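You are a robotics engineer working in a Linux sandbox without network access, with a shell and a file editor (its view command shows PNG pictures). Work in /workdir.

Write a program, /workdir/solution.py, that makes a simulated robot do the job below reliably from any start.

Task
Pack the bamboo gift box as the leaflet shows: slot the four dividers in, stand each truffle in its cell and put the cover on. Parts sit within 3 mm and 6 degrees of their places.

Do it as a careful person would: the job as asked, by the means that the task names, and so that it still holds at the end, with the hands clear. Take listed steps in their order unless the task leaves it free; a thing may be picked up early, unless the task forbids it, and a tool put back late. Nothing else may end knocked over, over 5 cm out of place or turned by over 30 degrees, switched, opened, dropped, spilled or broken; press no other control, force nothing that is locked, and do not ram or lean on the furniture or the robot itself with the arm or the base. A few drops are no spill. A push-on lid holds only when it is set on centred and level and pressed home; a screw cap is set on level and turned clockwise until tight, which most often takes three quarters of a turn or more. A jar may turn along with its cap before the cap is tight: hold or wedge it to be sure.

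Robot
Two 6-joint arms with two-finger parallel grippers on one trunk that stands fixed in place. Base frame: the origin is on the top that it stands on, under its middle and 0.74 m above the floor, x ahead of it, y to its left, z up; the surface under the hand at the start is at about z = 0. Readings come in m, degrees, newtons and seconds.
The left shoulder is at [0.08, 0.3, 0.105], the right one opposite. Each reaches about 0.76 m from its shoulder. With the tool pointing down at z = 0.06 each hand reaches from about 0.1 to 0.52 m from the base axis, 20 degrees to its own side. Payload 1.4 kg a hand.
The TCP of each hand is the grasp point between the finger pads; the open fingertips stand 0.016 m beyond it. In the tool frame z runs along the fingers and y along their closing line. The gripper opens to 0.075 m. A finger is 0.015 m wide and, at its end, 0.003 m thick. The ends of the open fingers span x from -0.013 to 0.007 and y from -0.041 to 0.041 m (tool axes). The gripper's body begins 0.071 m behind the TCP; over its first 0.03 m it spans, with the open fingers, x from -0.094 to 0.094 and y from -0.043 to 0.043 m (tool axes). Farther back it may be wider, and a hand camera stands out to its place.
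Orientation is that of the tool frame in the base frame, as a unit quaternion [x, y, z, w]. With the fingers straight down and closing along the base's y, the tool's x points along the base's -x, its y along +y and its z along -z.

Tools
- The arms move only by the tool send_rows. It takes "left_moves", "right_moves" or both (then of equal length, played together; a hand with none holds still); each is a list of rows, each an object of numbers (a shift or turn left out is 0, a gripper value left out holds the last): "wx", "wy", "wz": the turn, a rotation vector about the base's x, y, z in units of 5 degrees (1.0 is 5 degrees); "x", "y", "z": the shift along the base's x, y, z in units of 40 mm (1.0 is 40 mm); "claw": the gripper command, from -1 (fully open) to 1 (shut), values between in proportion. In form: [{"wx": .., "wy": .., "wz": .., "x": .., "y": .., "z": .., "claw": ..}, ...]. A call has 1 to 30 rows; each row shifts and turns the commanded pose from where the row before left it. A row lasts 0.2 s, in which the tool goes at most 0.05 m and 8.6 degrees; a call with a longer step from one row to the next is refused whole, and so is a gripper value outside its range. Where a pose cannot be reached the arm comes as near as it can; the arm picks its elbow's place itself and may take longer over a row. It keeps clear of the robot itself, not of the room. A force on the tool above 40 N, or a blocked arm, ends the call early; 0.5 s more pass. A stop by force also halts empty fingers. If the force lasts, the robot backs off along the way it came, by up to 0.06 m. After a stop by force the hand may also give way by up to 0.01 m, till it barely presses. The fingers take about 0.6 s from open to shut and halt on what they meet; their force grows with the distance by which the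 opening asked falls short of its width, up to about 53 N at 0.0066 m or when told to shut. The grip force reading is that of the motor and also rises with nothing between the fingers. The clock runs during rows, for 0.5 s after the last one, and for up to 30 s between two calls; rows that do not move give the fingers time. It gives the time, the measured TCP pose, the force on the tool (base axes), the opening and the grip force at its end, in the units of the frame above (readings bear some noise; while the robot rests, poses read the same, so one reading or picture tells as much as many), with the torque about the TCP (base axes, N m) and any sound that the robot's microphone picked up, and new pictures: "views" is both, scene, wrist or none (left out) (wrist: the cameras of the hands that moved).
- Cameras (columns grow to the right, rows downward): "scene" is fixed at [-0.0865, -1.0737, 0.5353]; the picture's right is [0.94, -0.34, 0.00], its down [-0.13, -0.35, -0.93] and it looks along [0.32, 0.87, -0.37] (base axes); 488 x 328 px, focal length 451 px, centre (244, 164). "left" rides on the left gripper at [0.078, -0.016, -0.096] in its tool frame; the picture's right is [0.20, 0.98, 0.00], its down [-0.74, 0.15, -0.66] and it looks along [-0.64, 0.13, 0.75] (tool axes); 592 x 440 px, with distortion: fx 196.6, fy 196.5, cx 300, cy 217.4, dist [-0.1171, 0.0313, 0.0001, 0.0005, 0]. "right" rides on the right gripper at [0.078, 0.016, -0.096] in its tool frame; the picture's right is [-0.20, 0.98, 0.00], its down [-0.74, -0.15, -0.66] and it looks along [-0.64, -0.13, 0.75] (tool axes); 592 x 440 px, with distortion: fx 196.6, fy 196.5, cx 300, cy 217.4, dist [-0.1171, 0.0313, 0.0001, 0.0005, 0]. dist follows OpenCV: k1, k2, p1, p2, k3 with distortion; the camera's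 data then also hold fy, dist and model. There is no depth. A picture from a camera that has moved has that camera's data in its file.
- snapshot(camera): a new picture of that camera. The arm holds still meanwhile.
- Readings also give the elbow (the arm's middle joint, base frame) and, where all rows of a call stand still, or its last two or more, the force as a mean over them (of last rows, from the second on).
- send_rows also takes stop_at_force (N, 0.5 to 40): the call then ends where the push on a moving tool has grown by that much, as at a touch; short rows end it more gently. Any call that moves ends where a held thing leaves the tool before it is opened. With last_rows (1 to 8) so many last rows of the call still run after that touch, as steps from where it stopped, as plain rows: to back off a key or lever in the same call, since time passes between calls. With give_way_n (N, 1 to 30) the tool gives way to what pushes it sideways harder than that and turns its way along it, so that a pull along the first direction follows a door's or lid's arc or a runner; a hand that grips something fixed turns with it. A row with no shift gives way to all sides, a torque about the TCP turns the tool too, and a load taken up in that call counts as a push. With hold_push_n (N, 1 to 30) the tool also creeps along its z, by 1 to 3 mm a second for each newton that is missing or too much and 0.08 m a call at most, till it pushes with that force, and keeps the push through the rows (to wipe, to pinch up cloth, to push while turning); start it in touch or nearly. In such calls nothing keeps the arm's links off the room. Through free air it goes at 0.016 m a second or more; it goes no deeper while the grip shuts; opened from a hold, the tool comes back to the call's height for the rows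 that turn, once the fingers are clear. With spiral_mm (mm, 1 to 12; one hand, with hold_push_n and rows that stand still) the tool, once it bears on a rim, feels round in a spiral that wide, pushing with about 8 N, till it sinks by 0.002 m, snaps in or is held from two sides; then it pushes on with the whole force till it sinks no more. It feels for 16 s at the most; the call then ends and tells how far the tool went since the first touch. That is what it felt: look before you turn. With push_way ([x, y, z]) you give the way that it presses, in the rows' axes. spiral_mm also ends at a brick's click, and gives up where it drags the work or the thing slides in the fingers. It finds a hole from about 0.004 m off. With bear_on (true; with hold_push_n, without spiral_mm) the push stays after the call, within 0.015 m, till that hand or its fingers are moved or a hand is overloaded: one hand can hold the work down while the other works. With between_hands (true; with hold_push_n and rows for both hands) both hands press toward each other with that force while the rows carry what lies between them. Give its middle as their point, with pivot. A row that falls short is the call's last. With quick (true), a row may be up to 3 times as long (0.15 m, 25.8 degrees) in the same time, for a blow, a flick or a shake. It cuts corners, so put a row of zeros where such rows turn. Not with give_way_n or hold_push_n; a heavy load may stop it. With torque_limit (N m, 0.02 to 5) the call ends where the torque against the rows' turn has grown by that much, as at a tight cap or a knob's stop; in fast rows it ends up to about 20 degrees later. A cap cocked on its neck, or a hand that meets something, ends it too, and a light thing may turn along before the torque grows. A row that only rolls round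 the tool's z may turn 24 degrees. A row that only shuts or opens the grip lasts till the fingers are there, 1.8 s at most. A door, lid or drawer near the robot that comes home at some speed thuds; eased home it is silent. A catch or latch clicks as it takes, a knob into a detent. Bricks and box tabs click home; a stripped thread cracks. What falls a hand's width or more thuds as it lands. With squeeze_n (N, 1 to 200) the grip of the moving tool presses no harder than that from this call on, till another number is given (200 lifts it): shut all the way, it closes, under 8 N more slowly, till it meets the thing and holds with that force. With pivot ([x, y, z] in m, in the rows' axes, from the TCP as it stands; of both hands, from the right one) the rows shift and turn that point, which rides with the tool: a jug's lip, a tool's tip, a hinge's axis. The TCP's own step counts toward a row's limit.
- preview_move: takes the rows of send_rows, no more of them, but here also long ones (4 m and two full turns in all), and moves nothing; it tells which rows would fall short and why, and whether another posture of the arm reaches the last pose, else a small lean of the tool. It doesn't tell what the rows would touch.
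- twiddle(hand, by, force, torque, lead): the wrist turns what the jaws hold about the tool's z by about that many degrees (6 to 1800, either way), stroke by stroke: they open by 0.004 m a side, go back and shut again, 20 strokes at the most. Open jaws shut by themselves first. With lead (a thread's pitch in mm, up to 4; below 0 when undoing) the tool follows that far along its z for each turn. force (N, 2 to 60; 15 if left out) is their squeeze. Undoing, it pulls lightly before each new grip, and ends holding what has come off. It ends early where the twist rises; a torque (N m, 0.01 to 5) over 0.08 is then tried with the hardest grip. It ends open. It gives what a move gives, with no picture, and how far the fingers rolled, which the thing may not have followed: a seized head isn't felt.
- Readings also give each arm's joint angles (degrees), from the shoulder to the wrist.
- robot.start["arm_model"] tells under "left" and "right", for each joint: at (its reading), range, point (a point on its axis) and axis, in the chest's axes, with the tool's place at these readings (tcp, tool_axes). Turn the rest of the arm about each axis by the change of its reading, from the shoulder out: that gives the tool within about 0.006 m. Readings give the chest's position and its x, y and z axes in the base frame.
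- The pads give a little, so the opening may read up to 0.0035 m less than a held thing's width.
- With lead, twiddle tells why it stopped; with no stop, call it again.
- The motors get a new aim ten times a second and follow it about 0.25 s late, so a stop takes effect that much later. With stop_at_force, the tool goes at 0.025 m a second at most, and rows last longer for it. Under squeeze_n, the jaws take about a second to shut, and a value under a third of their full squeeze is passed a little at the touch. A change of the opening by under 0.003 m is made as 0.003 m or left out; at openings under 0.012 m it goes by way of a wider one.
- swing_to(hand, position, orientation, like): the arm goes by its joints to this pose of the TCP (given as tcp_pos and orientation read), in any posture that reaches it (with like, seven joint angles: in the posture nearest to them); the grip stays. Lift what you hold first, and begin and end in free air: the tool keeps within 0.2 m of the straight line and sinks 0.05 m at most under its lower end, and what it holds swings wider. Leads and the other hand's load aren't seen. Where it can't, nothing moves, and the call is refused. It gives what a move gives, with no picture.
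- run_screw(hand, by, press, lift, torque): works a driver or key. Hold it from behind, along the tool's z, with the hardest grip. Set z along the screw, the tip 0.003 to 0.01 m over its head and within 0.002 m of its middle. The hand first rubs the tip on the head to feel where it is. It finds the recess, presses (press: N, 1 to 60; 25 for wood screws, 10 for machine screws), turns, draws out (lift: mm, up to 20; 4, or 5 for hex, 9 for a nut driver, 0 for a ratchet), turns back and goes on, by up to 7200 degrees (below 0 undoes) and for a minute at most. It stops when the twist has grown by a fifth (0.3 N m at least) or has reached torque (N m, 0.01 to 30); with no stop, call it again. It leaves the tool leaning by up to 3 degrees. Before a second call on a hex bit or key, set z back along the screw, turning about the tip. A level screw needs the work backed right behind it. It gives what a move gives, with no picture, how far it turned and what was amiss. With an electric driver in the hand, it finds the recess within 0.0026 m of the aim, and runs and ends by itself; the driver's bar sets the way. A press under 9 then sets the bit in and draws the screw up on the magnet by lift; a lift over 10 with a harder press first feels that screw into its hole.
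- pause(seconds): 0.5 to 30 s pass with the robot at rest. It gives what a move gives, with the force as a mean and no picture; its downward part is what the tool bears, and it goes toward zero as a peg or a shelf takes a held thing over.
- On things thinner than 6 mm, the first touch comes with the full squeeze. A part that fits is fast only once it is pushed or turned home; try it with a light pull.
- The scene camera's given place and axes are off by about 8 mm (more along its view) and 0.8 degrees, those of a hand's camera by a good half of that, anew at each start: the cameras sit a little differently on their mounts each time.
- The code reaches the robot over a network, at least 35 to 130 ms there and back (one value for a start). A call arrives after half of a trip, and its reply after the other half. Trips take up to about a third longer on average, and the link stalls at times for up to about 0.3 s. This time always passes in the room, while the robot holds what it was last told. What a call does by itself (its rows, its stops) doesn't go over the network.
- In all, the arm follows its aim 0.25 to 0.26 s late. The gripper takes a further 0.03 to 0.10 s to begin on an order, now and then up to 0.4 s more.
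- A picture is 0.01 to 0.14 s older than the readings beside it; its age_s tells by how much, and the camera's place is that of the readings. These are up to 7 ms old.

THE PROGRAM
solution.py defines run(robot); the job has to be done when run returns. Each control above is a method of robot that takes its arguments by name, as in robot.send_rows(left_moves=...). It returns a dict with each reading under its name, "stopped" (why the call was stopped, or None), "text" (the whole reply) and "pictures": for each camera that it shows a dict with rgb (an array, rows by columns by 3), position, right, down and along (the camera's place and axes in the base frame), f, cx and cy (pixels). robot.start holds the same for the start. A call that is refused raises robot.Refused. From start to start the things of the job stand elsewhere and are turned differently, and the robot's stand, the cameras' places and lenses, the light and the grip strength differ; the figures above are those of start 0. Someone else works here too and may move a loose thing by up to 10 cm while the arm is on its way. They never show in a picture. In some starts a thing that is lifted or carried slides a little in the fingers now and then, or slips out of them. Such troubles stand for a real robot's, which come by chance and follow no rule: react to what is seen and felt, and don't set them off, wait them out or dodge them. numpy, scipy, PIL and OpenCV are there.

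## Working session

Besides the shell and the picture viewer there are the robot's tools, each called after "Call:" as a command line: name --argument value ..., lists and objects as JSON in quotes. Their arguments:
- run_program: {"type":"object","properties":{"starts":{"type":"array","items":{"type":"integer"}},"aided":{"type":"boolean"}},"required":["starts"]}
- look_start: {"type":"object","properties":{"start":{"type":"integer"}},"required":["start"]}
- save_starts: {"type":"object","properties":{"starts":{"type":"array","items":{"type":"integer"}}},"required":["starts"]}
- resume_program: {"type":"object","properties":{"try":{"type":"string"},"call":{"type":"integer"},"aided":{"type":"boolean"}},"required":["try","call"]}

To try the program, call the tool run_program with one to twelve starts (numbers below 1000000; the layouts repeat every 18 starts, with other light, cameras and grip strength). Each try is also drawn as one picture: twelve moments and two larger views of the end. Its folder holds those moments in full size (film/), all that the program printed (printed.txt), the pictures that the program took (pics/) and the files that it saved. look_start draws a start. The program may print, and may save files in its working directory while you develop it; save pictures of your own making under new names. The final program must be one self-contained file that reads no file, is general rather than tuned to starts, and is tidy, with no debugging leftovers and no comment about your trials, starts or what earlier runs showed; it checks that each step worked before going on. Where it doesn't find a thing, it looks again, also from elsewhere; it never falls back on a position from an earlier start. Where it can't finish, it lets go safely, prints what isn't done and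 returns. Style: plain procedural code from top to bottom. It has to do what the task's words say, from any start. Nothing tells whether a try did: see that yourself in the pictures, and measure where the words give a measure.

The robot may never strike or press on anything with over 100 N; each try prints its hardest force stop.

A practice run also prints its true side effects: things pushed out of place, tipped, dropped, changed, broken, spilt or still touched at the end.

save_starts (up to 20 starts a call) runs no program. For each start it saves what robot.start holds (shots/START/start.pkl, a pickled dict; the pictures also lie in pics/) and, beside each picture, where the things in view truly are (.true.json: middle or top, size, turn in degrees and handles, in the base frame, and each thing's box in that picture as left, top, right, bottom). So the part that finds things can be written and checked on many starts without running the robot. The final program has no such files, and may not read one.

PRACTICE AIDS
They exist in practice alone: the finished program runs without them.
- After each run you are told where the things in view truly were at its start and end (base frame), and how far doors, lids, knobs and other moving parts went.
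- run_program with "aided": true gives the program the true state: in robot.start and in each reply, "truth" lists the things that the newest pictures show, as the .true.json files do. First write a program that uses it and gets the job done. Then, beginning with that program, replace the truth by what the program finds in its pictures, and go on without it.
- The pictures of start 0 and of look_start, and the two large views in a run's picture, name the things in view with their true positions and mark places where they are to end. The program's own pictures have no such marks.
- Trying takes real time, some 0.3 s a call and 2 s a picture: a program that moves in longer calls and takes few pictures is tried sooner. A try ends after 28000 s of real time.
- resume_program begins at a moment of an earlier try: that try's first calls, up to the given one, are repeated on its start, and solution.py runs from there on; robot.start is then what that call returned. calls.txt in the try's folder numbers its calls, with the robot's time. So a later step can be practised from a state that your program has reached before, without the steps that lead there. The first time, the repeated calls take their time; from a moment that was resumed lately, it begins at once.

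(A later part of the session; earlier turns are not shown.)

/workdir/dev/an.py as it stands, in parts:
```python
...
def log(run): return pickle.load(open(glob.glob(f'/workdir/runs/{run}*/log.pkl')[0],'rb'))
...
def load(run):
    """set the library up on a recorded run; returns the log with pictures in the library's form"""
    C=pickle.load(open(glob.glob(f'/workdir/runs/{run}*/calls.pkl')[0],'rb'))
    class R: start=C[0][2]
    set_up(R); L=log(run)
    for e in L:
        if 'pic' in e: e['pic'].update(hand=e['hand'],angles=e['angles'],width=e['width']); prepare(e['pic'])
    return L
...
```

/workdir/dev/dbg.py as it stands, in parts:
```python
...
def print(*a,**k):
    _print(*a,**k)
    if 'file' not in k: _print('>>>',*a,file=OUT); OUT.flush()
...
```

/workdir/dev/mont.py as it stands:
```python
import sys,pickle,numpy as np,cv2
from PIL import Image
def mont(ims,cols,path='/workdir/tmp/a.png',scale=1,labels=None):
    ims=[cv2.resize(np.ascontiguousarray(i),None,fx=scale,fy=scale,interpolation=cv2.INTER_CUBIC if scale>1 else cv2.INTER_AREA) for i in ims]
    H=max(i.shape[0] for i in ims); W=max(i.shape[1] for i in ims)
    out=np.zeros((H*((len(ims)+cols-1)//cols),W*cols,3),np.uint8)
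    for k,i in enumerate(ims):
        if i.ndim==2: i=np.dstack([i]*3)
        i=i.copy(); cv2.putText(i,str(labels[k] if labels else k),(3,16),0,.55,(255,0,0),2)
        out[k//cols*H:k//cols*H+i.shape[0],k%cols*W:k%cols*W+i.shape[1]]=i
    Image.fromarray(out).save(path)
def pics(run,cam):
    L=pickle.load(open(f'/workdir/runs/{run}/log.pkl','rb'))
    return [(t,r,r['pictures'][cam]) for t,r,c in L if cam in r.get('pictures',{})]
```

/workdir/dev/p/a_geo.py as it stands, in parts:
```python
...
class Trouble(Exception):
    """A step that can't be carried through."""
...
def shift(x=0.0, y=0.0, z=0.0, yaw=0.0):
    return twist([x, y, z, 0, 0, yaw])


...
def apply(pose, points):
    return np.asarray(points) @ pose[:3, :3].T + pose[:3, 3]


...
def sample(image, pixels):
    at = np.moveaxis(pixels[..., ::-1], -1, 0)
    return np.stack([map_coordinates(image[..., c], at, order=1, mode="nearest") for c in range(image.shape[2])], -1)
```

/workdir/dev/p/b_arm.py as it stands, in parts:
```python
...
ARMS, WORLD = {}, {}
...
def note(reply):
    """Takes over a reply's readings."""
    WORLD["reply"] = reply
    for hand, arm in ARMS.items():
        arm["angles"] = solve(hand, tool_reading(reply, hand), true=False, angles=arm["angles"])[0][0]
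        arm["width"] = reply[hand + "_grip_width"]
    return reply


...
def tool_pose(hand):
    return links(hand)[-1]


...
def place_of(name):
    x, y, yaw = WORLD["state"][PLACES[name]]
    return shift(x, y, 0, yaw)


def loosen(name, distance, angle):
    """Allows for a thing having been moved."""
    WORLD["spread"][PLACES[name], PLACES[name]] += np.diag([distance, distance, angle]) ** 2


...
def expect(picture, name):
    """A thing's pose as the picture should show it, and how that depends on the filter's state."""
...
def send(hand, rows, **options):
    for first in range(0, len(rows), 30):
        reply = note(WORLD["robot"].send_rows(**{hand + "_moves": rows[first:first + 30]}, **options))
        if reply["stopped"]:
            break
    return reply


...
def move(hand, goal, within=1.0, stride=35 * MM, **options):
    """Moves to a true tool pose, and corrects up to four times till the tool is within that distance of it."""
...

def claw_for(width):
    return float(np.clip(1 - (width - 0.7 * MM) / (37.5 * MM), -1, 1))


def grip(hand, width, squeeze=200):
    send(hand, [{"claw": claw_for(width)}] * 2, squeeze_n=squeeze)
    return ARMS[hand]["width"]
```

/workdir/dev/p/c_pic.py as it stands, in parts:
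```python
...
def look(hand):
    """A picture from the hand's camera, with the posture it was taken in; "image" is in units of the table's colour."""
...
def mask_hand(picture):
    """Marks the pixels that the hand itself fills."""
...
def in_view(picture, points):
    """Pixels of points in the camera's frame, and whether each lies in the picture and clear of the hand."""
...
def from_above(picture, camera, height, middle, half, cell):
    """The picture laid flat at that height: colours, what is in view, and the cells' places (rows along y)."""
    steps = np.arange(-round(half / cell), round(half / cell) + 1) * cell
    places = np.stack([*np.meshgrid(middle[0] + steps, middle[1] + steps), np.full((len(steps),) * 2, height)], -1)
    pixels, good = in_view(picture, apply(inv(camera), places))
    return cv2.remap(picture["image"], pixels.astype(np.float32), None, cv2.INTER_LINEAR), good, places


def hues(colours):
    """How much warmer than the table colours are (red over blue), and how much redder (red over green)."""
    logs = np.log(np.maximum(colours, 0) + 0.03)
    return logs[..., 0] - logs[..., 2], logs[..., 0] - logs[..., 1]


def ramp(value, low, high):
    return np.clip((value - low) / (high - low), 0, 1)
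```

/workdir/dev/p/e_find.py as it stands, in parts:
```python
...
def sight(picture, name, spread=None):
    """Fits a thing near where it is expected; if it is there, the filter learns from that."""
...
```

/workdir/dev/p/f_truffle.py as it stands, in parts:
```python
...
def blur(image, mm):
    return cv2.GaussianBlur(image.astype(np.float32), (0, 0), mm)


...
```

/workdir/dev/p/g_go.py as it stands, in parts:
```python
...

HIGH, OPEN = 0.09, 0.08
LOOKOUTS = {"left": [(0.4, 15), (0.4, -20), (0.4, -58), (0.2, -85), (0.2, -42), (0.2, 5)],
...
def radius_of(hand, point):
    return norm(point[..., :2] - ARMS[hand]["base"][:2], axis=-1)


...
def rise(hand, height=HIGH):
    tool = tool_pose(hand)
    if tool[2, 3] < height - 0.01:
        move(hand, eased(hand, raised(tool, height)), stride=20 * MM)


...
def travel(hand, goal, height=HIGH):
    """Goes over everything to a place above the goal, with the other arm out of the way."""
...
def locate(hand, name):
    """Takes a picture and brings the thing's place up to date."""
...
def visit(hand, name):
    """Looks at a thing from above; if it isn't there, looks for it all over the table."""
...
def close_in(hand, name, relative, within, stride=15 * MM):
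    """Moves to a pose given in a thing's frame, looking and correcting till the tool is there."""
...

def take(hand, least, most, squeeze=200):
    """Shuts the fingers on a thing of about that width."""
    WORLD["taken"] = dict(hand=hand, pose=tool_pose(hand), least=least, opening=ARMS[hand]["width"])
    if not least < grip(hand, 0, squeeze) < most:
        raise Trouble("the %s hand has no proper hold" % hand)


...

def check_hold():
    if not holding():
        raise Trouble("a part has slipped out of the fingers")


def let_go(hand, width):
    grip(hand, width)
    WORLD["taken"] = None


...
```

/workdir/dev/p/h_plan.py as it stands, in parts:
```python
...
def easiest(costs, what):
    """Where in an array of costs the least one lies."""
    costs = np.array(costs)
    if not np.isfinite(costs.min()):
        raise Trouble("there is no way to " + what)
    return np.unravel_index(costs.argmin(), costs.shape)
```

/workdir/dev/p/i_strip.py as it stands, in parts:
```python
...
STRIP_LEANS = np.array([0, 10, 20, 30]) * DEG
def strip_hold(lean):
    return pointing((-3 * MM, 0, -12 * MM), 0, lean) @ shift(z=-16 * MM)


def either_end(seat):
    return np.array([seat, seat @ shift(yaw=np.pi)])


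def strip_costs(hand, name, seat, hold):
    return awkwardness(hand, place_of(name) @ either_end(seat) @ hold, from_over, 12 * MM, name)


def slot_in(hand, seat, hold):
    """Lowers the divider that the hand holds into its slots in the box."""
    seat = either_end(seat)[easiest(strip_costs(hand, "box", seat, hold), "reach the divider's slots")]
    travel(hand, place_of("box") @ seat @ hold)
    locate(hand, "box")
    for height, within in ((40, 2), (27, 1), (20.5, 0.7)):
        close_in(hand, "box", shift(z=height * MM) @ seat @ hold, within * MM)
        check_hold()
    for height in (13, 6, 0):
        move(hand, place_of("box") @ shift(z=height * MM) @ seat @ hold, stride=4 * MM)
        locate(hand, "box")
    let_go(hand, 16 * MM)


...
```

View /workdir/tmp/m.png

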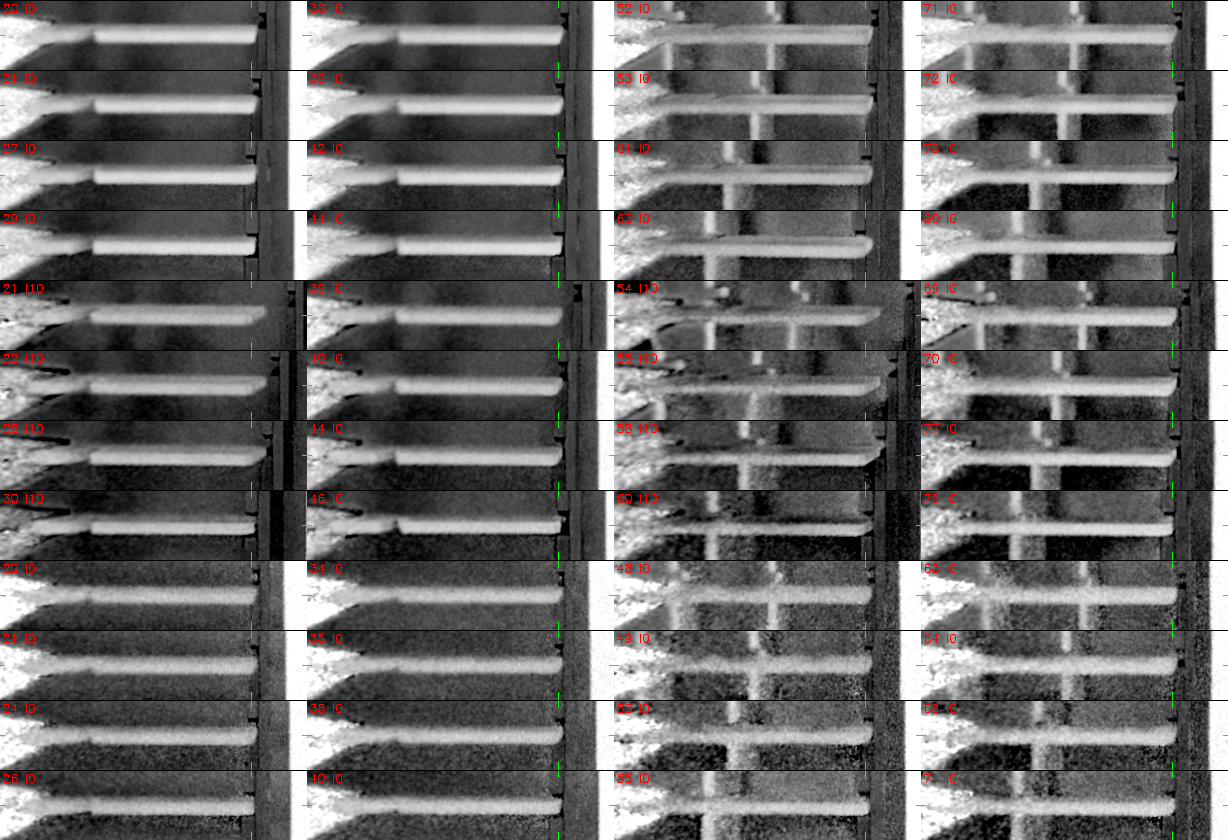

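```bash
cd /workdir/dev; python - <<'EOF'
def sub(f,a,b,new):
    s=open(f).read(); i=s.index(a); j=s.index(b,i) if b else len(s); open(f,'w').write(s[:i]+new+s[j:])
def rep(f,a,b):
    s=open(f).read(); assert a in s,(f,a); open(f,'w').write(s.replace(a,b))
sub('p/b_arm.py','def claw_for',None,'''def grip(hand, width, **options):
    send(hand, [{"claw": float(1 - width / (37.5 * MM))}], **options)
''')
rep('p/b_arm.py','''        arm["width"] = reply[hand + "_grip_width"]
''','''        arm["width"], arm["force"] = reply[hand + "_grip_width"], reply[hand + "_gripper_force"]
''')
rep('p/g_go.py','HIGH, OPEN = 0.09, 0.08','HIGH = 0.09')
sub('p/g_go.py','def take(','def check_hold','''def take(hand, least, most, squeeze, widths=(0,)):
    """Shuts the fingers on a thing of about that width; for a soft one, only to the first of the widths that holds it."""
    WORLD["taken"] = dict(hand=hand, pose=tool_pose(hand), least=least, opening=ARMS[hand]["width"])
    for width in widths:
        grip(hand, width, squeeze_n=squeeze)
        if ARMS[hand]["force"] > 0.9:
            break
    if not holding() or ARMS[hand]["width"] > most:
        raise Trouble("the %s hand has no proper hold" % hand)


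def holding():
    taken = WORLD["taken"]
    return taken and ARMS[taken["hand"]]["width"] > taken["least"] and ARMS[taken["hand"]]["force"] > 0.4


''')
sub('p/i_strip.py','def slot_in',None,'''def notch_evidence(picture, y):
    """How much the top edge of a divider in the stand differs from itself where its notches would be."""
    points = [[(side * (PITCH / 2 + step) + x, y, STAND_TOP) for x in (-MM, 0, MM)] for step in (-9 * MM, 0, 9 * MM) for side in (-1, 1)]
    pixels, good = in_view(picture, apply(expect(picture, "stand")[0], points))
    inner, notch, outer = np.log(sample(picture["image"], pixels).mean(1) + 0.03).reshape(3, 2, 3)
    good = good.reshape(3, 2, 3).all((0, 2))
    return np.minimum(norm(notch - inner, axis=1), norm(notch - outer, axis=1)) @ good / max(good.sum(), 1)


def held_strip(picture, hold):
    """The tool's pose in the frame of the divider that it holds over the box, where its near end shows against the wood."""
    camera, cell = hold @ ARMS[picture["hand"]]["eye"], 0.25 * MM
    colours, _, places = from_above(picture, camera, 0, (-STRIP_HALF, 0), 30 * MM, cell)
    corners = np.array([(x, y, z) for x in (-STRIP_HALF, 0) for y in (-1.5 * MM, 1.5 * MM) for z in (0, -STRIP_HEIGHT)])
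    corners += (camera[:3, 3] - corners) * corners[:, 2:] / (corners[:, 2:] - camera[2, 3])
    hull = cv2.convexHull(((corners - places[0, 0])[:, :2] / cell).round().astype(np.int32))
    shape = blur(cv2.fillConvexPoly(np.zeros(colours.shape[:2], np.uint8), hull, 1), 2)
    fits = cv2.matchTemplate(ramp(hues(colours)[1], 0.22, 0.07)[84:157], shape[96:145, 84:168], cv2.TM_CCOEFF_NORMED)
    if fits.max() < 0.55:
        raise Trouble("the divider isn't to be seen in the hand")
    return shift(x=(84 - fits.max(0).argmax()) * cell) @ hold


def slot_in(hand, seat, hold):
    """Lowers the divider that the hand holds into its slots in the box."""
    seat = either_end(seat)[easiest(strip_costs(hand, "box", seat, hold), "reach the divider's slots")]
    travel(hand, place_of("box") @ seat @ hold)
    locate(hand, "box")
    for height, within in ((42, 2), (28, 1), (20.5, 0.7), (16, 1), (10, 1.5)):
        picture = close_in(hand, "box", shift(z=height * MM) @ seat @ hold, within * MM, (15 if height > 25 else 4) * MM)
        check_hold()
        if height > 25:
            hold = held_strip(picture, hold)
    for height in (4, -0.5):
        move(hand, place_of("box") @ shift(z=height * MM) @ seat @ hold, stride=4 * MM)
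    look(hand)
    if (tool_pose(hand) - seat @ hold)[2, 3] > 3.5 * MM:
        raise Trouble("the divider doesn't go down into its slots")
    let_go(hand, 15 * MM)


def put_divider():
    """The first two dividers go in with their notches up, the other two across them."""
    k = WORLD["slotted"]
    hand = min(HANDS, key=lambda one: radius_of(one, place_of("stand")[:3, 3]))
    picture = visit(hand, "stand")
    if not WORLD["waiting"]:
        raise Trouble("a divider is lost")
    y = max(WORLD["waiting"], key=lambda y: notch_evidence(picture, y))
    rest, seat = shift(0, y, STAND_TOP), shift(yaw=k // 2 * np.pi / 2) @ shift(0, (k % 2 - 0.5) * PITCH, RIM)
    lean, end = easiest([strip_costs(hand, "stand", rest, hold) + strip_costs(hand, "box", seat, hold).min()
                         for hold in map(strip_hold, STRIP_LEANS)], "carry a divider to the box")
    hold = strip_hold(STRIP_LEANS[lean])
    grasp = either_end(rest)[end] @ hold
    travel(hand, place_of("stand") @ grasp)
    grip(hand, 19 * MM)
    close_in(hand, "stand", shift(z=22 * MM) @ grasp, 1.5 * MM)
    close_in(hand, "stand", grasp, MM, 6 * MM)
    take(hand, 1.2 * MM, 4.5 * MM, 200)
    look(hand)
    move(hand, shift(z=15 * MM) @ tool_pose(hand), stride=6 * MM)
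    loosen("stand", 2 * MM, DEG)
    rise(hand)
    look(hand)
    check_hold()
    WORLD["waiting"].remove(y)
    for tries_left in (3, 2, 1, 0):
        try:
            slot_in(hand, seat, hold)
            break
        except Trouble as trouble:
            if not (tries_left and holding()):
                WORLD["waiting"] += [y] * bool(holding())
                raise
            print("Trying again, as", trouble)
            visit(hand, "box")
    WORLD["slotted"] += 1
    move(hand, shift(z=20 * MM) @ tool_pose(hand), stride=6 * MM)
    loosen("box", 2 * MM, DEG)
    locate(hand, "box")
''')
EOF
cat > ../tmp/sv3.py <<'EOF'
exec(open('/workdir/dev/an.py').read())
mt=cv2.matchTemplate; F=[]
def m2(*a): r=mt(*a); F.append(r); return r
cv2.matchTemplate=m2
for run in sys.argv[1:]:
    L=load(run)
    for d in range(4):
        ks=[k for k,e in enumerate(L) if e['width']<.005 and e['world']['slotted']==d and e['world']['taken']][2:]; o=''
        for k in ks:
            e=L[k]; p=e['pic']; tk=e['world']['taken']['pose']; lean=round(np.arccos(-tk[2,2])/DEG/10)*10*DEG; ARMS[e['hand']]['eye']=e['eye']
            try: h=held_strip(p,strip_hold(lean)); o+=f" {(h-strip_hold(lean))[0,3]*1e3:.1f}/{F[-1].max()*100:.0f}"
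            except Trouble: o+=f' -/{F[-1].max()*100:.0f}'
        k=[k for k,e in enumerate(L) if e['tag']=='locate<visit' and e['world']['slotted']==d][0]; e=L[k]; WORLD['state']=e['state'].copy(); WORLD.update(e['world']); mask_hand(e['pic']); loosen('stand',.001,.005); sight(e['pic'],'stand')
        ys=sorted(WORLD['waiting'],key=lambda y:apply(place_of('stand'),[0,y,0])[0])
        print(run[-1],d,f'l{lean/DEG:.0f}',o,' notch',[round(notch_evidence(e['pic'],y),2) for y in ys])
EOF
python ../tmp/sv3.py 013_start4 013_start3 013_start2
```

```text
4 0 l0  0.0/99 0.0/99 0.0/98 0.0/98 0.0/97 0.0/98 0.0/97 0.0/97 0.0/97 -0.2/97 -0.5/95  notch [np.float64(1.12), np.float64(1.05), np.float64(0.06), np.float64(0.06)]
4 1 l0  -0.2/99 -0.2/98 -0.2/98 -0.2/97 -0.2/98 -0.2/97 -0.5/96 -0.8/95  notch [np.float64(1.03), np.float64(0.01), np.float64(0.01)]
4 2 l0  0.5/96 0.5/94 0.5/94 0.8/94 0.5/94 0.5/94 0.5/93 0.5/93 0.5/93 0.5/94 0.5/93 0.5/92 0.2/90  notch [np.float64(0.01), np.float64(0.04)]
4 3 l0  -0.5/95 -0.5/95 -0.5/91 -0.8/90 -0.8/91 -0.8/92 -0.8/92 -0.8/91 -0.8/90 -1.0/88 -1.8/86  notch [np.float64(0.06)]
3 0 l10  -1.3/98 -1.3/97 -1.0/97 -1.5/95 -1.5/94 -1.3/95 -1.3/94 -1.5/94 -1.7/93 -3.8/88 -4.3/87  notch [np.float64(1.04), np.float64(0.63), np.float64(0.07), np.float64(0.03)]
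3 1 l0  -1.2/97 -1.2/97 -1.2/97 -1.2/96 -1.2/96 -1.2/95 -1.2/95 -1.2/93 -1.2/91  notch [np.float64(0.9), np.float64(0.02), np.float32(0.0)]
3 2 l10  -1.0/91 -0.5/85 -0.7/82 -1.0/79 -1.0/79 -1.7/77 -3.8/80 -5.7/80  notch [np.float64(0.07), np.float32(0.0)]
3 3 l0  -0.8/98 -1.0/96 -1.0/97 -1.0/95 -1.0/95 -1.0/96 -1.0/96 -1.0/94 -1.2/94 -1.5/92 -1.8/91 -2.3/87  notch [np.float32(0.0)]
2 0 l0  -0.2/97 -0.2/97 -0.2/96 -0.2/95 -0.2/95 -0.2/95 -1.0/95 -1.0/94  notch [np.float64(1.27), np.float64(0.83), np.float64(0.02), np.float64(0.08)]
2 1 l0  -0.8/97 -0.5/98 -0.5/97 -0.5/97 -0.8/97 -0.8/97 -1.0/95 -1.2/94  notch [np.float64(0.79), np.float64(0.05), np.float32(0.0)]
2 2 l0  0.0/97 0.2/96 0.2/95 0.2/93 0.2/94 0.2/94 0.0/92 -0.5/92 -1.2/88  notch [np.float64(0.04), np.float32(0.0)]
2 3 l0  -0.2/97 -0.5/96 -0.8/96 -0.5/95 -0.8/96 -0.8/96 -0.8/95 -0.8/95 -0.8/96 -1.5/94  notch [np.float64(0.07)]
```

```bash
cd /workdir/dev; cat mk; wc -l p/*; cat p/a_*.py p/b_*.py
```

```text
#!/bin/sh
cd /workdir/dev; python build.py $(ls p | sed 's/.py//' | grep -v '^z' | paste -sd,) "$@"
   83 p/a_geo.py
  212 p/b_arm.py
   85 p/c_pic.py
  147 p/d_track.py
  131 p/e_find.py
  262 p/f_truffle.py
  130 p/g_go.py
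   68 p/h_plan.py
   98 p/i_strip.py
  193 p/j_pack.py
   61 p/k_cover.py
   35 p/m_main.py
 1505 total
import cv2
import numpy as np
from scipy.ndimage import gaussian_filter1d, map_coordinates, maximum_filter1d
from scipy.optimize import least_squares
from scipy.spatial.transform import Rotation

inv, norm = np.linalg.inv, np.linalg.norm
HANDS = ("left", "right")
MM, DEG = 0.001, np.pi / 180


class Trouble(Exception):
    """A step that can't be carried through."""


# ---------------------------------------------------------------- poses and cameras

def twist(x):
    """The 4 x 4 pose for a shift and a rotation vector; also for a list of them."""
    x = np.asarray(x, float)
    pose = np.zeros(x.shape[:-1] + (4, 4))
    pose[..., :3, :3] = Rotation.from_rotvec(x[..., 3:]).as_matrix()
    pose[..., :3, 3], pose[..., 3, 3] = x[..., :3], 1
    return pose


def untwist(pose):
    return np.concatenate([pose[..., :3, 3], Rotation.from_matrix(pose[..., :3, :3]).as_rotvec()], -1)


def shift(x=0.0, y=0.0, z=0.0, yaw=0.0):
    return twist([x, y, z, 0, 0, yaw])


def frame(axes, position):
    return twist(np.r_[position, Rotation.from_matrix(np.transpose(axes)).as_rotvec()])


def pointing(position, yaw, lean=0.0):
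    """A tool pose with the fingers down; they lean toward the direction yaw, away from the camera."""
    return shift(*position, yaw) @ twist([0, 0, 0, 0, np.pi - lean, 0])


def apply(pose, points):
    return np.asarray(points) @ pose[:3, :3].T + pose[:3, 3]


def adjoint(pose):
    turn = pose[:3, :3]
    return np.block([[turn, np.cross(pose[:3, 3], turn.T).T], [np.zeros((3, 3)), turn]])


def yaw_of(pose):
    return np.arctan2(pose[1, 0], pose[0, 0])


def wrap(angle, period=2 * np.pi):
    return (angle + period / 2) % period - period / 2


def project(picture, points):
    """Pixels of points that are given in the camera's frame."""
    depth = np.maximum(points[..., 2], MM)
    x, y = points[..., 0] / depth, points[..., 1] / depth
    k1, k2, p1, p2, k3 = picture["dist"]
    r = np.minimum(x * x + y * y, 6)
    gain = 1 + r * (k1 + r * (k2 + r * k3))
    return np.stack([picture["cx"] + picture["f"] * (x * gain + 2 * p1 * x * y + p2 * (r + 2 * x * x)),
                     picture["cy"] + picture["fy"] * (y * gain + 2 * p2 * x * y + p1 * (r + 2 * y * y))], -1)


def rays(picture, pixels):
    """Unit directions through pixels, in the camera's frame."""
    lens = np.array([[picture["f"], 0, picture["cx"]], [0, picture["fy"], picture["cy"]], [0, 0, 1]])
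    flat = cv2.undistortPointsIter(np.reshape(pixels, (-1, 1, 2)).astype(float), lens,
                                   np.array(picture["dist"], float), None, None, (3, 50, 1e-9))[:, 0]
    way = np.c_[flat, np.ones(len(flat))]
    return way / norm(way, axis=1, keepdims=True)


def sample(image, pixels):
    at = np.moveaxis(pixels[..., ::-1], -1, 0)
    return np.stack([map_coordinates(image[..., c], at, order=1, mode="nearest") for c in range(image.shape[2])], -1)
# ---------------------------------------------------------------- arms and their errors
# One Kalman filter holds how each link of each arm truly sits, and where box, stand and cover lie on the table.

JOINTS = [0, 1, 3, 4, 5, 6]
ERRORS = {"left": slice(0, 48), "right": slice(48, 96)}
PLACES = {"box": slice(96, 99), "stand": slice(99, 102), "cover": slice(102, 105)}
PLAY = np.r_[[0.6 * MM] * 3, [0.2 * DEG] * 3]
FRICTION = np.array([0.05, 0.1, 0.1, 0.5, 0.3, 0.5]) * DEG
ARMS, WORLD = {}, {}


def tool_reading(reply, hand):
    return twist(np.r_[reply[hand + "_tcp_pos"], Rotation.from_quat(reply[hand + "_orientation"]).as_rotvec()])


def camera_reading(picture):
    return frame([picture["right"], picture["down"], picture["along"]], picture["position"])


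def set_up(robot):
    WORLD.update(robot=robot, state=np.zeros(105), spread=np.eye(105), found=set(),
                 waiting=list(STAND_SLOTS), slotted=0, filled=set(), loose=[], taken=None)
    for hand in HANDS:
        model, start = robot.start["arm_model"][hand], robot.start
        points = np.add(model["point"], start["chest position"])[JOINTS]
        axes = np.array(model["axis"])[JOINTS]
        mount = inv(tool_reading(start, hand)) @ camera_reading(start["pictures"][hand])
        ARMS[hand] = dict(
            base=points[0], steps=[shift(*step) for step in np.diff(points, axis=0, prepend=0)],
            axes=axes / norm(axes, axis=1, keepdims=True),
            tool=frame(model["tool_axes"], np.add(model["tcp"], start["chest position"]) - points[-1]),
            limits=(np.array(model["range"]) - np.c_[model["at"]])[JOINTS] * DEG,
            mount=mount, eye=mount, angles=np.zeros(6), aim=np.zeros(6), sag=np.zeros(6))
        sigma = np.tile(np.r_[[4 * MM] * 3, [0.02] * 3], (8, 1))
        sigma[0], sigma[3, 4], sigma[5, 5] = np.r_[[12 * MM] * 3, [0.01] * 3], 0.07, 0.05
        sigma[6], sigma[7] = np.r_[[5 * MM] * 3, [0.007] * 3], PLAY
        WORLD["spread"][ERRORS[hand], ERRORS[hand]] = np.diag(sigma.ravel() ** 2)
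    note(robot.start)


def note(reply):
    """Takes over a reply's readings."""
    WORLD["reply"] = reply
    for hand, arm in ARMS.items():
        arm["angles"] = solve(hand, tool_reading(reply, hand), true=False, angles=arm["angles"])[0][0]
        arm["width"], arm["force"] = reply[hand + "_grip_width"], reply[hand + "_gripper_force"]
    return reply


def links(hand, angles=None, true=True):
    """Frames of the six joints, the camera (twice) and the tool: as they truly lie, or as they are read."""
    arm = ARMS[hand]
    angles = arm["angles"] if angles is None else angles
    errors = twist(WORLD["state"][ERRORS[hand]].reshape(8, 6) * true)
    pose, frames = np.tile(np.eye(4), angles.shape[:-1] + (1, 1)), []
    for j in range(6):
        frames.append(pose @ arm["steps"][j] @ errors[j])
        pose = frames[-1] @ twist(angles[..., j, None] * np.r_[0, 0, 0, arm["axes"][j]])
    camera = pose @ arm["tool"] @ arm["mount"] @ errors[6] @ errors[7]
    return frames + [camera, camera, camera @ inv(arm["eye" if true else "mount"])]


def tool_pose(hand):
    return links(hand)[-1]


def solve(hand, goals, true=True, angles=None):
    """Joint angles for tool poses, and how far each set stays within the joints' ranges (below 0: out of reach)."""
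    arm, goals = ARMS[hand], np.reshape(goals, (-1, 4, 4))
    if angles is None:
        angles = np.zeros((len(goals), 6))
        wrist = goals[:, :3, 3] - 0.15 * goals[:, :3, 2] - arm["base"]
        angles[:, 0] = np.arctan2(wrist[:, 1], wrist[:, 0]) * arm["axes"][0, 2]
        angles[:, 5] = wrap(np.arctan2(-goals[:, 0, 1], goals[:, 1, 1]) - angles[:, 0] * arm["axes"][0, 2])
        angles[:, 5] *= arm["axes"][5, 2]
    angles = np.array(angles, ndmin=2)
    for _ in range(30):
        frames = links(hand, angles, true)
        tool = frames[-1]
        miss = np.c_[(goals - tool)[:, :3, 3], untwist(goals @ inv(tool))[:, 3:]]
        if np.abs(miss).max() < 1e-5:
            break
        axes = np.stack([frames[j][:, :3, :3] @ arm["axes"][j] for j in range(6)], 1)
        levers = np.stack([(tool - frames[j])[:, :3, 3] for j in range(6)], 1)
        slope = np.concatenate([np.cross(axes, levers), axes], 2)
        step = np.linalg.solve(slope @ slope.transpose(0, 2, 1) + 1e-5 * np.eye(6), slope @ miss[..., None])[..., 0]
        angles = wrap(angles + step / np.maximum(1, np.abs(step).max(1, keepdims=True) / 0.4))
    margin = np.minimum(angles - arm["limits"][:, 0], arm["limits"][:, 1] - angles).min(1)
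    return angles, np.where(np.abs(miss).max(1) < MM, margin, -1)


def place_of(name):
    x, y, yaw = WORLD["state"][PLACES[name]]
    return shift(x, y, 0, yaw)


def loosen(name, distance, angle):
    """Allows for a thing having been moved."""
    WORLD["spread"][PLACES[name], PLACES[name]] += np.diag([distance, distance, angle]) ** 2


def camera_of(picture):
    return links(picture["hand"], picture["angles"])[7]


def expect(picture, name):
    """A thing's pose as the picture should show it, and how that depends on the filter's state."""
    frames, place = links(picture["hand"], picture["angles"]), place_of(name)
    slope = np.zeros((6, 105))
    slope[:, ERRORS[picture["hand"]]] = np.hstack([-adjoint(inv(place) @ link) for link in frames[:8]])
    slope[:, PLACES[name]] = adjoint(shift(yaw=-yaw_of(place)))[:, [0, 1, 5]]
    return inv(frames[7]) @ place, slope


def renew_play(hand):
    """The last of an arm's errors is the play of its joints, which is new after each move."""
    play = slice(ERRORS[hand].stop - 6, ERRORS[hand].stop)
    WORLD["state"][play] = WORLD["spread"][play] = WORLD["spread"][:, play] = 0
    WORLD["spread"][play, play] = np.diag(PLAY ** 2)


def learn(picture, name, seen, weight):
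    """Corrects the filter by a thing's pose as a picture shows it."""
    before, spread = WORLD["state"], WORLD["spread"]
    noise = inv(weight + np.eye(6))
    for _ in range(3):
        expected, slope = expect(picture, name)
        gain = spread @ slope.T @ inv(slope @ spread @ slope.T + noise)
        WORLD["state"] = before + gain @ (untwist(inv(expected) @ seen) + slope @ (WORLD["state"] - before))
    keep = np.eye(105) - gain @ slope
    WORLD["spread"] = keep @ spread @ keep.T + gain @ noise @ gain.T


# ---------------------------------------------------------------- moving

def bearing_of(hand, point):
    x, y = point[:2] - ARMS[hand]["base"][:2]
    return np.arctan2(y, x)


def eased(hand, goal):
    """The pose, leaned outward as far as the arm needs in order to reach it."""
    bearing = bearing_of(hand, goal[:3, 3])
    leans = np.outer(np.arange(0, 50, 3) * DEG, [0, 0, 0, np.sin(bearing), -np.cos(bearing), 0])
    goals = shift(*goal[:3, 3]) @ twist(leans) @ shift(*-goal[:3, 3]) @ goal
    return goals[np.argmax(solve(hand, goals)[1] > 3 * DEG)]


def way_to(hand, start, end, stride):
    """Tool poses from one posture to another, as they are read; the way curves round the arm's base."""
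    poses, base = links(hand, np.linspace(start, end, 41), true=False)[-1], ARMS[hand]["base"]
    x, y, z = (poses[[0, -1], :3, 3] - base).T
    radius, bearing, height = np.linspace(*np.c_[np.hypot(x, y), np.arctan2(y, x), z], 41).T
    places = base + np.c_[radius * np.cos(bearing), radius * np.sin(bearing), height]
    steps = np.c_[norm(np.diff(places, axis=0), axis=1) / stride,
                  norm(untwist(poses[1:] @ inv(poses[:-1]))[:, 3:], axis=1) / (6 * DEG)]
    shares = np.linspace(0, 1, int(40 * steps.max()) + 2)[1:]
    poses = links(hand, start + np.outer(shares, end - start), true=False)[-1]
    poses[:, :3, 3] = np.transpose([np.interp(shares * 40, np.arange(41), column) for column in places.T])
    return poses


def rows_along(poses):
    steps = np.c_[np.diff(poses[:, :3, 3], axis=0) / (40 * MM), untwist(poses[1:] @ inv(poses[:-1]))[:, 3:] / (5 * DEG)]
    return [dict(zip(("x", "y", "z", "wx", "wy", "wz"), map(float, step))) for step in steps]


def send(hand, rows, **options):
    for first in range(0, len(rows), 30):
        reply = note(WORLD["robot"].send_rows(**{hand + "_moves": rows[first:first + 30]}, **options))
        if reply["stopped"]:
            break
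    return reply


def step_to(hand, goal, stride, **options):
    """One pass toward a true tool pose. Each joint is led on by as much as its friction holds it back."""
    arm = ARMS[hand]
    (end,), (margin,) = solve(hand, goal)
    if margin < 0:
        raise Trouble("a pose is out of the %s arm's reach" % hand)
    lead = arm["sag"] + FRICTION * np.tanh((end - arm["angles"]) / (0.2 * DEG))
    poses = way_to(hand, arm["angles"] + lead, end + lead, stride)
    aim = links(hand, arm["aim"], true=False)[-1]
    if norm(arm["aim"] - arm["angles"] - lead) > 2.2 * DEG:
        poses = np.concatenate([way_to(hand, arm["aim"], arm["angles"] + lead, 20 * MM), poses])
    reply = send(hand, rows_along(np.concatenate([[aim], poses])) + [{"x": 0.0}], **options)
    if reply["stopped"] or "out of reach" in reply["text"]:
        arm["aim"] = arm["angles"] + arm["sag"]
    else:
        arm["aim"] = end + lead
        arm["sag"] = arm["sag"] + 0.5 * np.clip(end - arm["angles"], -0.5 * DEG, 0.5 * DEG)
    return reply


def off_by(hand, goal):
    """How far the tool is from a pose; a turn counts about as much as it moves the end of a divider."""
    miss = untwist(inv(tool_pose(hand)) @ goal)
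    return max(norm(miss[:2]), abs(miss[2]) / 1.5, 0.06 * norm(miss[3:]))


def move(hand, goal, within=1.0, stride=35 * MM, **options):
    """Moves to a true tool pose, and corrects up to four times till the tool is within that distance of it."""
    for _ in range(5):
        reply = step_to(hand, goal, stride, **options)
        if reply["stopped"] or off_by(hand, goal) < within:
            break
    return reply


def grip(hand, width, **options):
    send(hand, [{"claw": float(1 - width / (37.5 * MM))}], **options)
```

```bash
cd /workdir/dev; cat p/g_*.py p/h_*.py p/i_*.py
```

```text
# ---------------------------------------------------------------- getting about

HIGH = 0.09
LOOKOUTS = {"left": [(0.4, 15), (0.4, -20), (0.4, -58), (0.2, -85), (0.2, -42), (0.2, 5)],
            "right": [(0.4, -25), (0.4, 5), (0.4, 35), (0.4, 65), (0.19, 75), (0.19, 35), (0.19, -5), (0.19, -50)]}


def around(hand, radius, bearing, height):
    """The tool pointing down at that distance and bearing from the arm's base."""
    x, y = ARMS[hand]["base"][:2] + radius * np.array([np.cos(bearing), np.sin(bearing)])
    return pointing((x, y, height), bearing)


def radius_of(hand, point):
    return norm(point[..., :2] - ARMS[hand]["base"][:2], axis=-1)


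def raised(pose, height):
    return shift(z=max(0, height - pose[2, 3])) @ pose


def rise(hand, height=HIGH):
    tool = tool_pose(hand)
    if tool[2, 3] < height - 0.01:
        move(hand, eased(hand, raised(tool, height)), stride=20 * MM)


def park(hand):
    if not ARMS[hand].get("parked"):
        rise(hand)
        move(hand, eased(hand, around(hand, 0.25, np.sign(ARMS[hand]["base"][1]) * 50 * DEG, 0.12)))
        ARMS[hand]["parked"] = True


def travel(hand, goal, height=HIGH):
    """Goes over everything to a place above the goal, with the other arm out of the way."""
    park(HANDS[hand == "left"])
    ARMS[hand]["parked"] = False
    rise(hand, height)
    if move(hand, eased(hand, raised(goal, height)))["stopped"]:
        raise Trouble("the %s arm was stopped on its way" % hand)


def survey(hand):
    """Pictures of all the table within the arm's reach."""
    pictures = []
    for radius, bearing in LOOKOUTS[hand]:
        travel(hand, around(hand, radius, bearing * DEG, 0.13))
        pictures.append(look(hand))
    return pictures


def locate(hand, name):
    """Takes a picture and brings the thing's place up to date."""
    loosen(name, 0.7 * MM, 0.3 * DEG)
    picture = look(hand)
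    if not (sight(picture, name) or discover([picture], name)):
        raise Trouble("the %s is not to be seen" % name)
    return picture


def visit(hand, name):
    """Looks at a thing from above; if it isn't there, looks for it all over the table."""
    for _ in range(3):
        place = place_of(name)[:3, 3]
        travel(hand, around(hand, np.clip(radius_of(hand, place), 0.2, 0.42), bearing_of(hand, place), 0.12))
        try:
            picture = locate(hand, name)
        except Trouble:
            discover(survey(hand), name)
            continue
        if norm(place_of(name)[:3, 3] - place) < 0.03:
            return picture
    raise Trouble("the %s is not to be found" % name)


def close_in(hand, name, relative, within, stride=15 * MM):
    """Moves to a pose given in a thing's frame, looking and correcting till the tool is there."""
    for _ in range(5):
        before = place_of(name)
        if move(hand, before @ relative, within, stride)["stopped"]:
            raise Trouble("the %s hand met something" % hand)
        picture = locate(hand, name)
        if norm((place_of(name) - before)[:3, 3]) > 15 * MM or abs(yaw_of(inv(before) @ place_of(name))) > 12 * DEG:
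            raise Trouble("the %s has moved" % name)
        if off_by(hand, place_of(name) @ relative) < within:
            break
    if off_by(hand, place_of(name) @ relative) > within + 3 * MM:
        raise Trouble("the %s hand doesn't get to its place at the %s" % (hand, name))
    return picture


def take(hand, least, most, squeeze, widths=(0,)):
    """Shuts the fingers on a thing of about that width; for a soft one, only to the first of the widths that holds it."""
    WORLD["taken"] = dict(hand=hand, pose=tool_pose(hand), least=least, opening=ARMS[hand]["width"])
    for width in widths:
        grip(hand, width, squeeze_n=squeeze)
        if ARMS[hand]["force"] > 0.9:
            break
    if not holding() or ARMS[hand]["width"] > most:
        raise Trouble("the %s hand has no proper hold" % hand)


def holding():
    taken = WORLD["taken"]
    return taken and ARMS[taken["hand"]]["width"] > taken["least"] and ARMS[taken["hand"]]["force"] > 0.4


def check_hold():
    if not holding():
        raise Trouble("a part has slipped out of the fingers")


def let_go(hand, width):
    grip(hand, width)
    WORLD["taken"] = None


def give_back():
    """Sets a thing that is still in the fingers down where it was taken, and lifts the hands clear."""
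    taken = WORLD["taken"]
    if holding():
        if off_by(taken["hand"], taken["pose"]) > 10 * MM:
            travel(taken["hand"], taken["pose"], max(HIGH, taken["pose"][2, 3] + 0.06))
            move(taken["hand"], eased(taken["hand"], shift(z=15 * MM) @ taken["pose"]), MM)
        move(taken["hand"], shift(z=MM) @ taken["pose"], stride=4 * MM)
    if taken:
        let_go(taken["hand"], taken["opening"])
    for hand in HANDS:
        rise(hand)
# ---------------------------------------------------------------- choosing how to take a thing and set it down

def hand_points(width):
    """Points on the outside of the fingers, the gripper's body and the wrist."""
    points = [(x, y, z) for x in (-94, -47, 0, 47, 94) for y in (-65, 0, 65) for z in (-65, -100, -180)]
    for z in (16, 13, 10, 7, 4, 0, -5, -12, -20, -32, -48):
        back, thick = (np.interp(-z, (-16, 4, 24, 48), sizes) for sizes in ((-7, -27, -47, -94), (3, 10, 17, 29)))
        points += [(x, side * (width / MM / 2 + y), z) for x in np.linspace(back, 6, 4) for y in (0, thick) for side in (-1, 1)]
    return np.array(points) * MM


def gap_to(blocks, place, points):
    points, blocks = apply(inv(place), points)[..., None, :], np.array(blocks)
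    return np.maximum(blocks[:, :3] - points, points - blocks[:, 3:6]).max(-1).min(-1)


def room_at(points, but=None):
    """How far points are from all that stands on the table, but for one thing."""
    gaps = [norm(points[..., :2], axis=-1) - np.where(points[..., 2] < 0.06, 0.062, 0.045),
            gap_to([block((-12, 200), (-225, 225), (-100, 320), OTHER)], WORLD["leaflet"], points),
            gap_to(solids("box"), place_of("box"), points)]
    if but != "stand":
        gaps.append(gap_to([block((-78, 78), (-72, 72), (0, 32 if WORLD["waiting"] else 22), OTHER)], place_of("stand"), points))
    if but != "cover":
        gaps.append(gap_to([block((-88, 88), (-88, 88), (0, 44), OTHER), block((-14, 14), (-14, 14), (0, 64), OTHER)],
                           place_of("cover"), points))
    gaps += [norm(points - one["middle"], axis=-1) - 18 * MM for one in WORLD["loose"] if one is not but]
    return np.min(gaps, 0)


def awkwardness(hand, poses, way, width, but=None, floor=0.0):
    """A cost for each tool pose, which is come at from the pose that way(poses) gives; infinite where it can't be done."""
    poses = np.array(poses)
    angles, margin = solve(hand, poses)
    margin = np.minimum(margin, solve(hand, way(poses))[1])
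    cost, fit = np.full(len(poses), np.inf), margin > 2 * DEG
    if fit.any():
        points = np.einsum("knij,pj->knpi", np.array([poses[fit], way(poses[fit])])[..., :3, :], np.c_[hand_points(width), np.ones(221)])
        room = np.minimum(room_at(points, but), points[..., 2] - floor).min((0, 2))
        cost[fit] = (np.arccos(np.clip(-poses[fit, 2, 2], -1, 1)) / (20 * DEG) + np.abs(angles[fit, 5]) / (180 * DEG)
                     + 2 * ramp(margin[fit], 12 * DEG, 0) + 2 * ramp(room, 8 * MM, 0) + 10 * ramp(room, 0, -2 * MM))
        cost[fit] = np.where(room > -2 * MM, cost[fit], np.inf)
    return cost


def from_over(poses):
    return shift(z=28 * MM) @ poses


def from_behind(poses):
    return poses @ shift(z=-35 * MM)


def can_get_to(hand, goal):
    """Asks the robot whether the arm gets there without meeting the robot itself."""
    park(HANDS[hand == "left"])
    arm = ARMS[hand]
    poses = way_to(hand, arm["angles"], solve(hand, goal)[0][0], 35 * MM)[::-4][::-1]
    rows = rows_along(np.concatenate([[links(hand, arm["aim"], true=False)[-1]], poses]))
    return "last pose" not in WORLD["robot"].preview_move(**{hand + "_moves": rows})["text"]


def easiest(costs, what):
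    """Where in an array of costs the least one lies."""
    costs = np.array(costs)
    if not np.isfinite(costs.min()):
        raise Trouble("there is no way to " + what)
    return np.unravel_index(costs.argmin(), costs.shape)
# ---------------------------------------------------------------- the dividers
# A divider's frame lies in the middle of its top edge, with x along it.

STRIP_LEANS = np.array([0, 10, 20, 30]) * DEG


def strip_hold(lean):
    return pointing((-3 * MM, 0, -12 * MM), 0, lean) @ shift(z=-16 * MM)


def either_end(seat):
    return np.array([seat, seat @ shift(yaw=np.pi)])


def strip_costs(hand, name, seat, hold):
    return awkwardness(hand, place_of(name) @ either_end(seat) @ hold, from_over, 12 * MM, name)


def notch_evidence(picture, y):
    """How much the top edge of a divider in the stand differs from itself where its notches would be."""
    points = [[(side * (PITCH / 2 + step) + x, y, STAND_TOP) for x in (-MM, 0, MM)] for step in (-9 * MM, 0, 9 * MM) for side in (-1, 1)]
    pixels, good = in_view(picture, apply(expect(picture, "stand")[0], points))
    inner, notch, outer = np.log(sample(picture["image"], pixels).mean(1) + 0.03).reshape(3, 2, 3)
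    good = good.reshape(3, 2, 3).all((0, 2))
    return np.minimum(norm(notch - inner, axis=1), norm(notch - outer, axis=1)) @ good / max(good.sum(), 1)


def held_strip(picture, hold):
    """The tool's pose in the frame of the divider that it holds over the box, where its near end shows against the wood."""
    camera, cell = hold @ ARMS[picture["hand"]]["eye"], 0.25 * MM
    colours, _, places = from_above(picture, camera, 0, (-STRIP_HALF, 0), 30 * MM, cell)
    corners = np.array([(x, y, z) for x in (-STRIP_HALF, 0) for y in (-1.5 * MM, 1.5 * MM) for z in (0, -STRIP_HEIGHT)])
    corners += (camera[:3, 3] - corners) * corners[:, 2:] / (corners[:, 2:] - camera[2, 3])
    hull = cv2.convexHull(((corners - places[0, 0])[:, :2] / cell).round().astype(np.int32))
    shape = blur(cv2.fillConvexPoly(np.zeros(colours.shape[:2], np.uint8), hull, 1), 2)
    fits = cv2.matchTemplate(ramp(hues(colours)[1], 0.22, 0.07)[84:157], shape[96:145, 84:168], cv2.TM_CCOEFF_NORMED)
    if fits.max() < 0.55:
        raise Trouble("the divider isn't to be seen in the hand")
    return shift(x=(84 - fits.max(0).argmax()) * cell) @ hold


def slot_in(hand, seat, hold):
    """Lowers the divider that the hand holds into its slots in the box."""
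    seat = either_end(seat)[easiest(strip_costs(hand, "box", seat, hold), "reach the divider's slots")]
    travel(hand, place_of("box") @ seat @ hold)
    locate(hand, "box")
    for height, within in ((42, 2), (28, 1), (20.5, 0.7), (16, 1), (10, 1.5)):
        picture = close_in(hand, "box", shift(z=height * MM) @ seat @ hold, within * MM, (15 if height > 25 else 4) * MM)
        check_hold()
        if height > 25:
            hold = held_strip(picture, hold)
    for height in (4, -0.5):
        move(hand, place_of("box") @ shift(z=height * MM) @ seat @ hold, stride=4 * MM)
    look(hand)
    if (tool_pose(hand) - seat @ hold)[2, 3] > 3.5 * MM:
        raise Trouble("the divider doesn't go down into its slots")
    let_go(hand, 15 * MM)


def put_divider():
    """The first two dividers go in with their notches up, the other two across them."""
    k = WORLD["slotted"]
    hand = min(HANDS, key=lambda one: radius_of(one, place_of("stand")[:3, 3]))
    picture = visit(hand, "stand")
    if not WORLD["waiting"]:
        raise Trouble("a divider is lost")
    y = max(WORLD["waiting"], key=lambda y: notch_evidence(picture, y))
    rest, seat = shift(0, y, STAND_TOP), shift(yaw=k // 2 * np.pi / 2) @ shift(0, (k % 2 - 0.5) * PITCH, RIM)
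    lean, end = easiest([strip_costs(hand, "stand", rest, hold) + strip_costs(hand, "box", seat, hold).min()
                         for hold in map(strip_hold, STRIP_LEANS)], "carry a divider to the box")
    hold = strip_hold(STRIP_LEANS[lean])
    grasp = either_end(rest)[end] @ hold
    travel(hand, place_of("stand") @ grasp)
    grip(hand, 19 * MM)
    close_in(hand, "stand", shift(z=22 * MM) @ grasp, 1.5 * MM)
    close_in(hand, "stand", grasp, MM, 6 * MM)
    take(hand, 1.2 * MM, 4.5 * MM, 200)
    look(hand)
    move(hand, shift(z=15 * MM) @ tool_pose(hand), stride=6 * MM)
    loosen("stand", 2 * MM, DEG)
    rise(hand)
    look(hand)
    check_hold()
    WORLD["waiting"].remove(y)
    for tries_left in (3, 2, 1, 0):
        try:
            slot_in(hand, seat, hold)
            break
        except Trouble as trouble:
            if not (tries_left and holding()):
                WORLD["waiting"] += [y] * bool(holding())
                raise
            print("Trying again, as", trouble)
            visit(hand, "box")
    WORLD["slotted"] += 1
    move(hand, shift(z=20 * MM) @ tool_pose(hand), stride=6 * MM)
    loosen("box", 2 * MM, DEG)
    locate(hand, "box")
```

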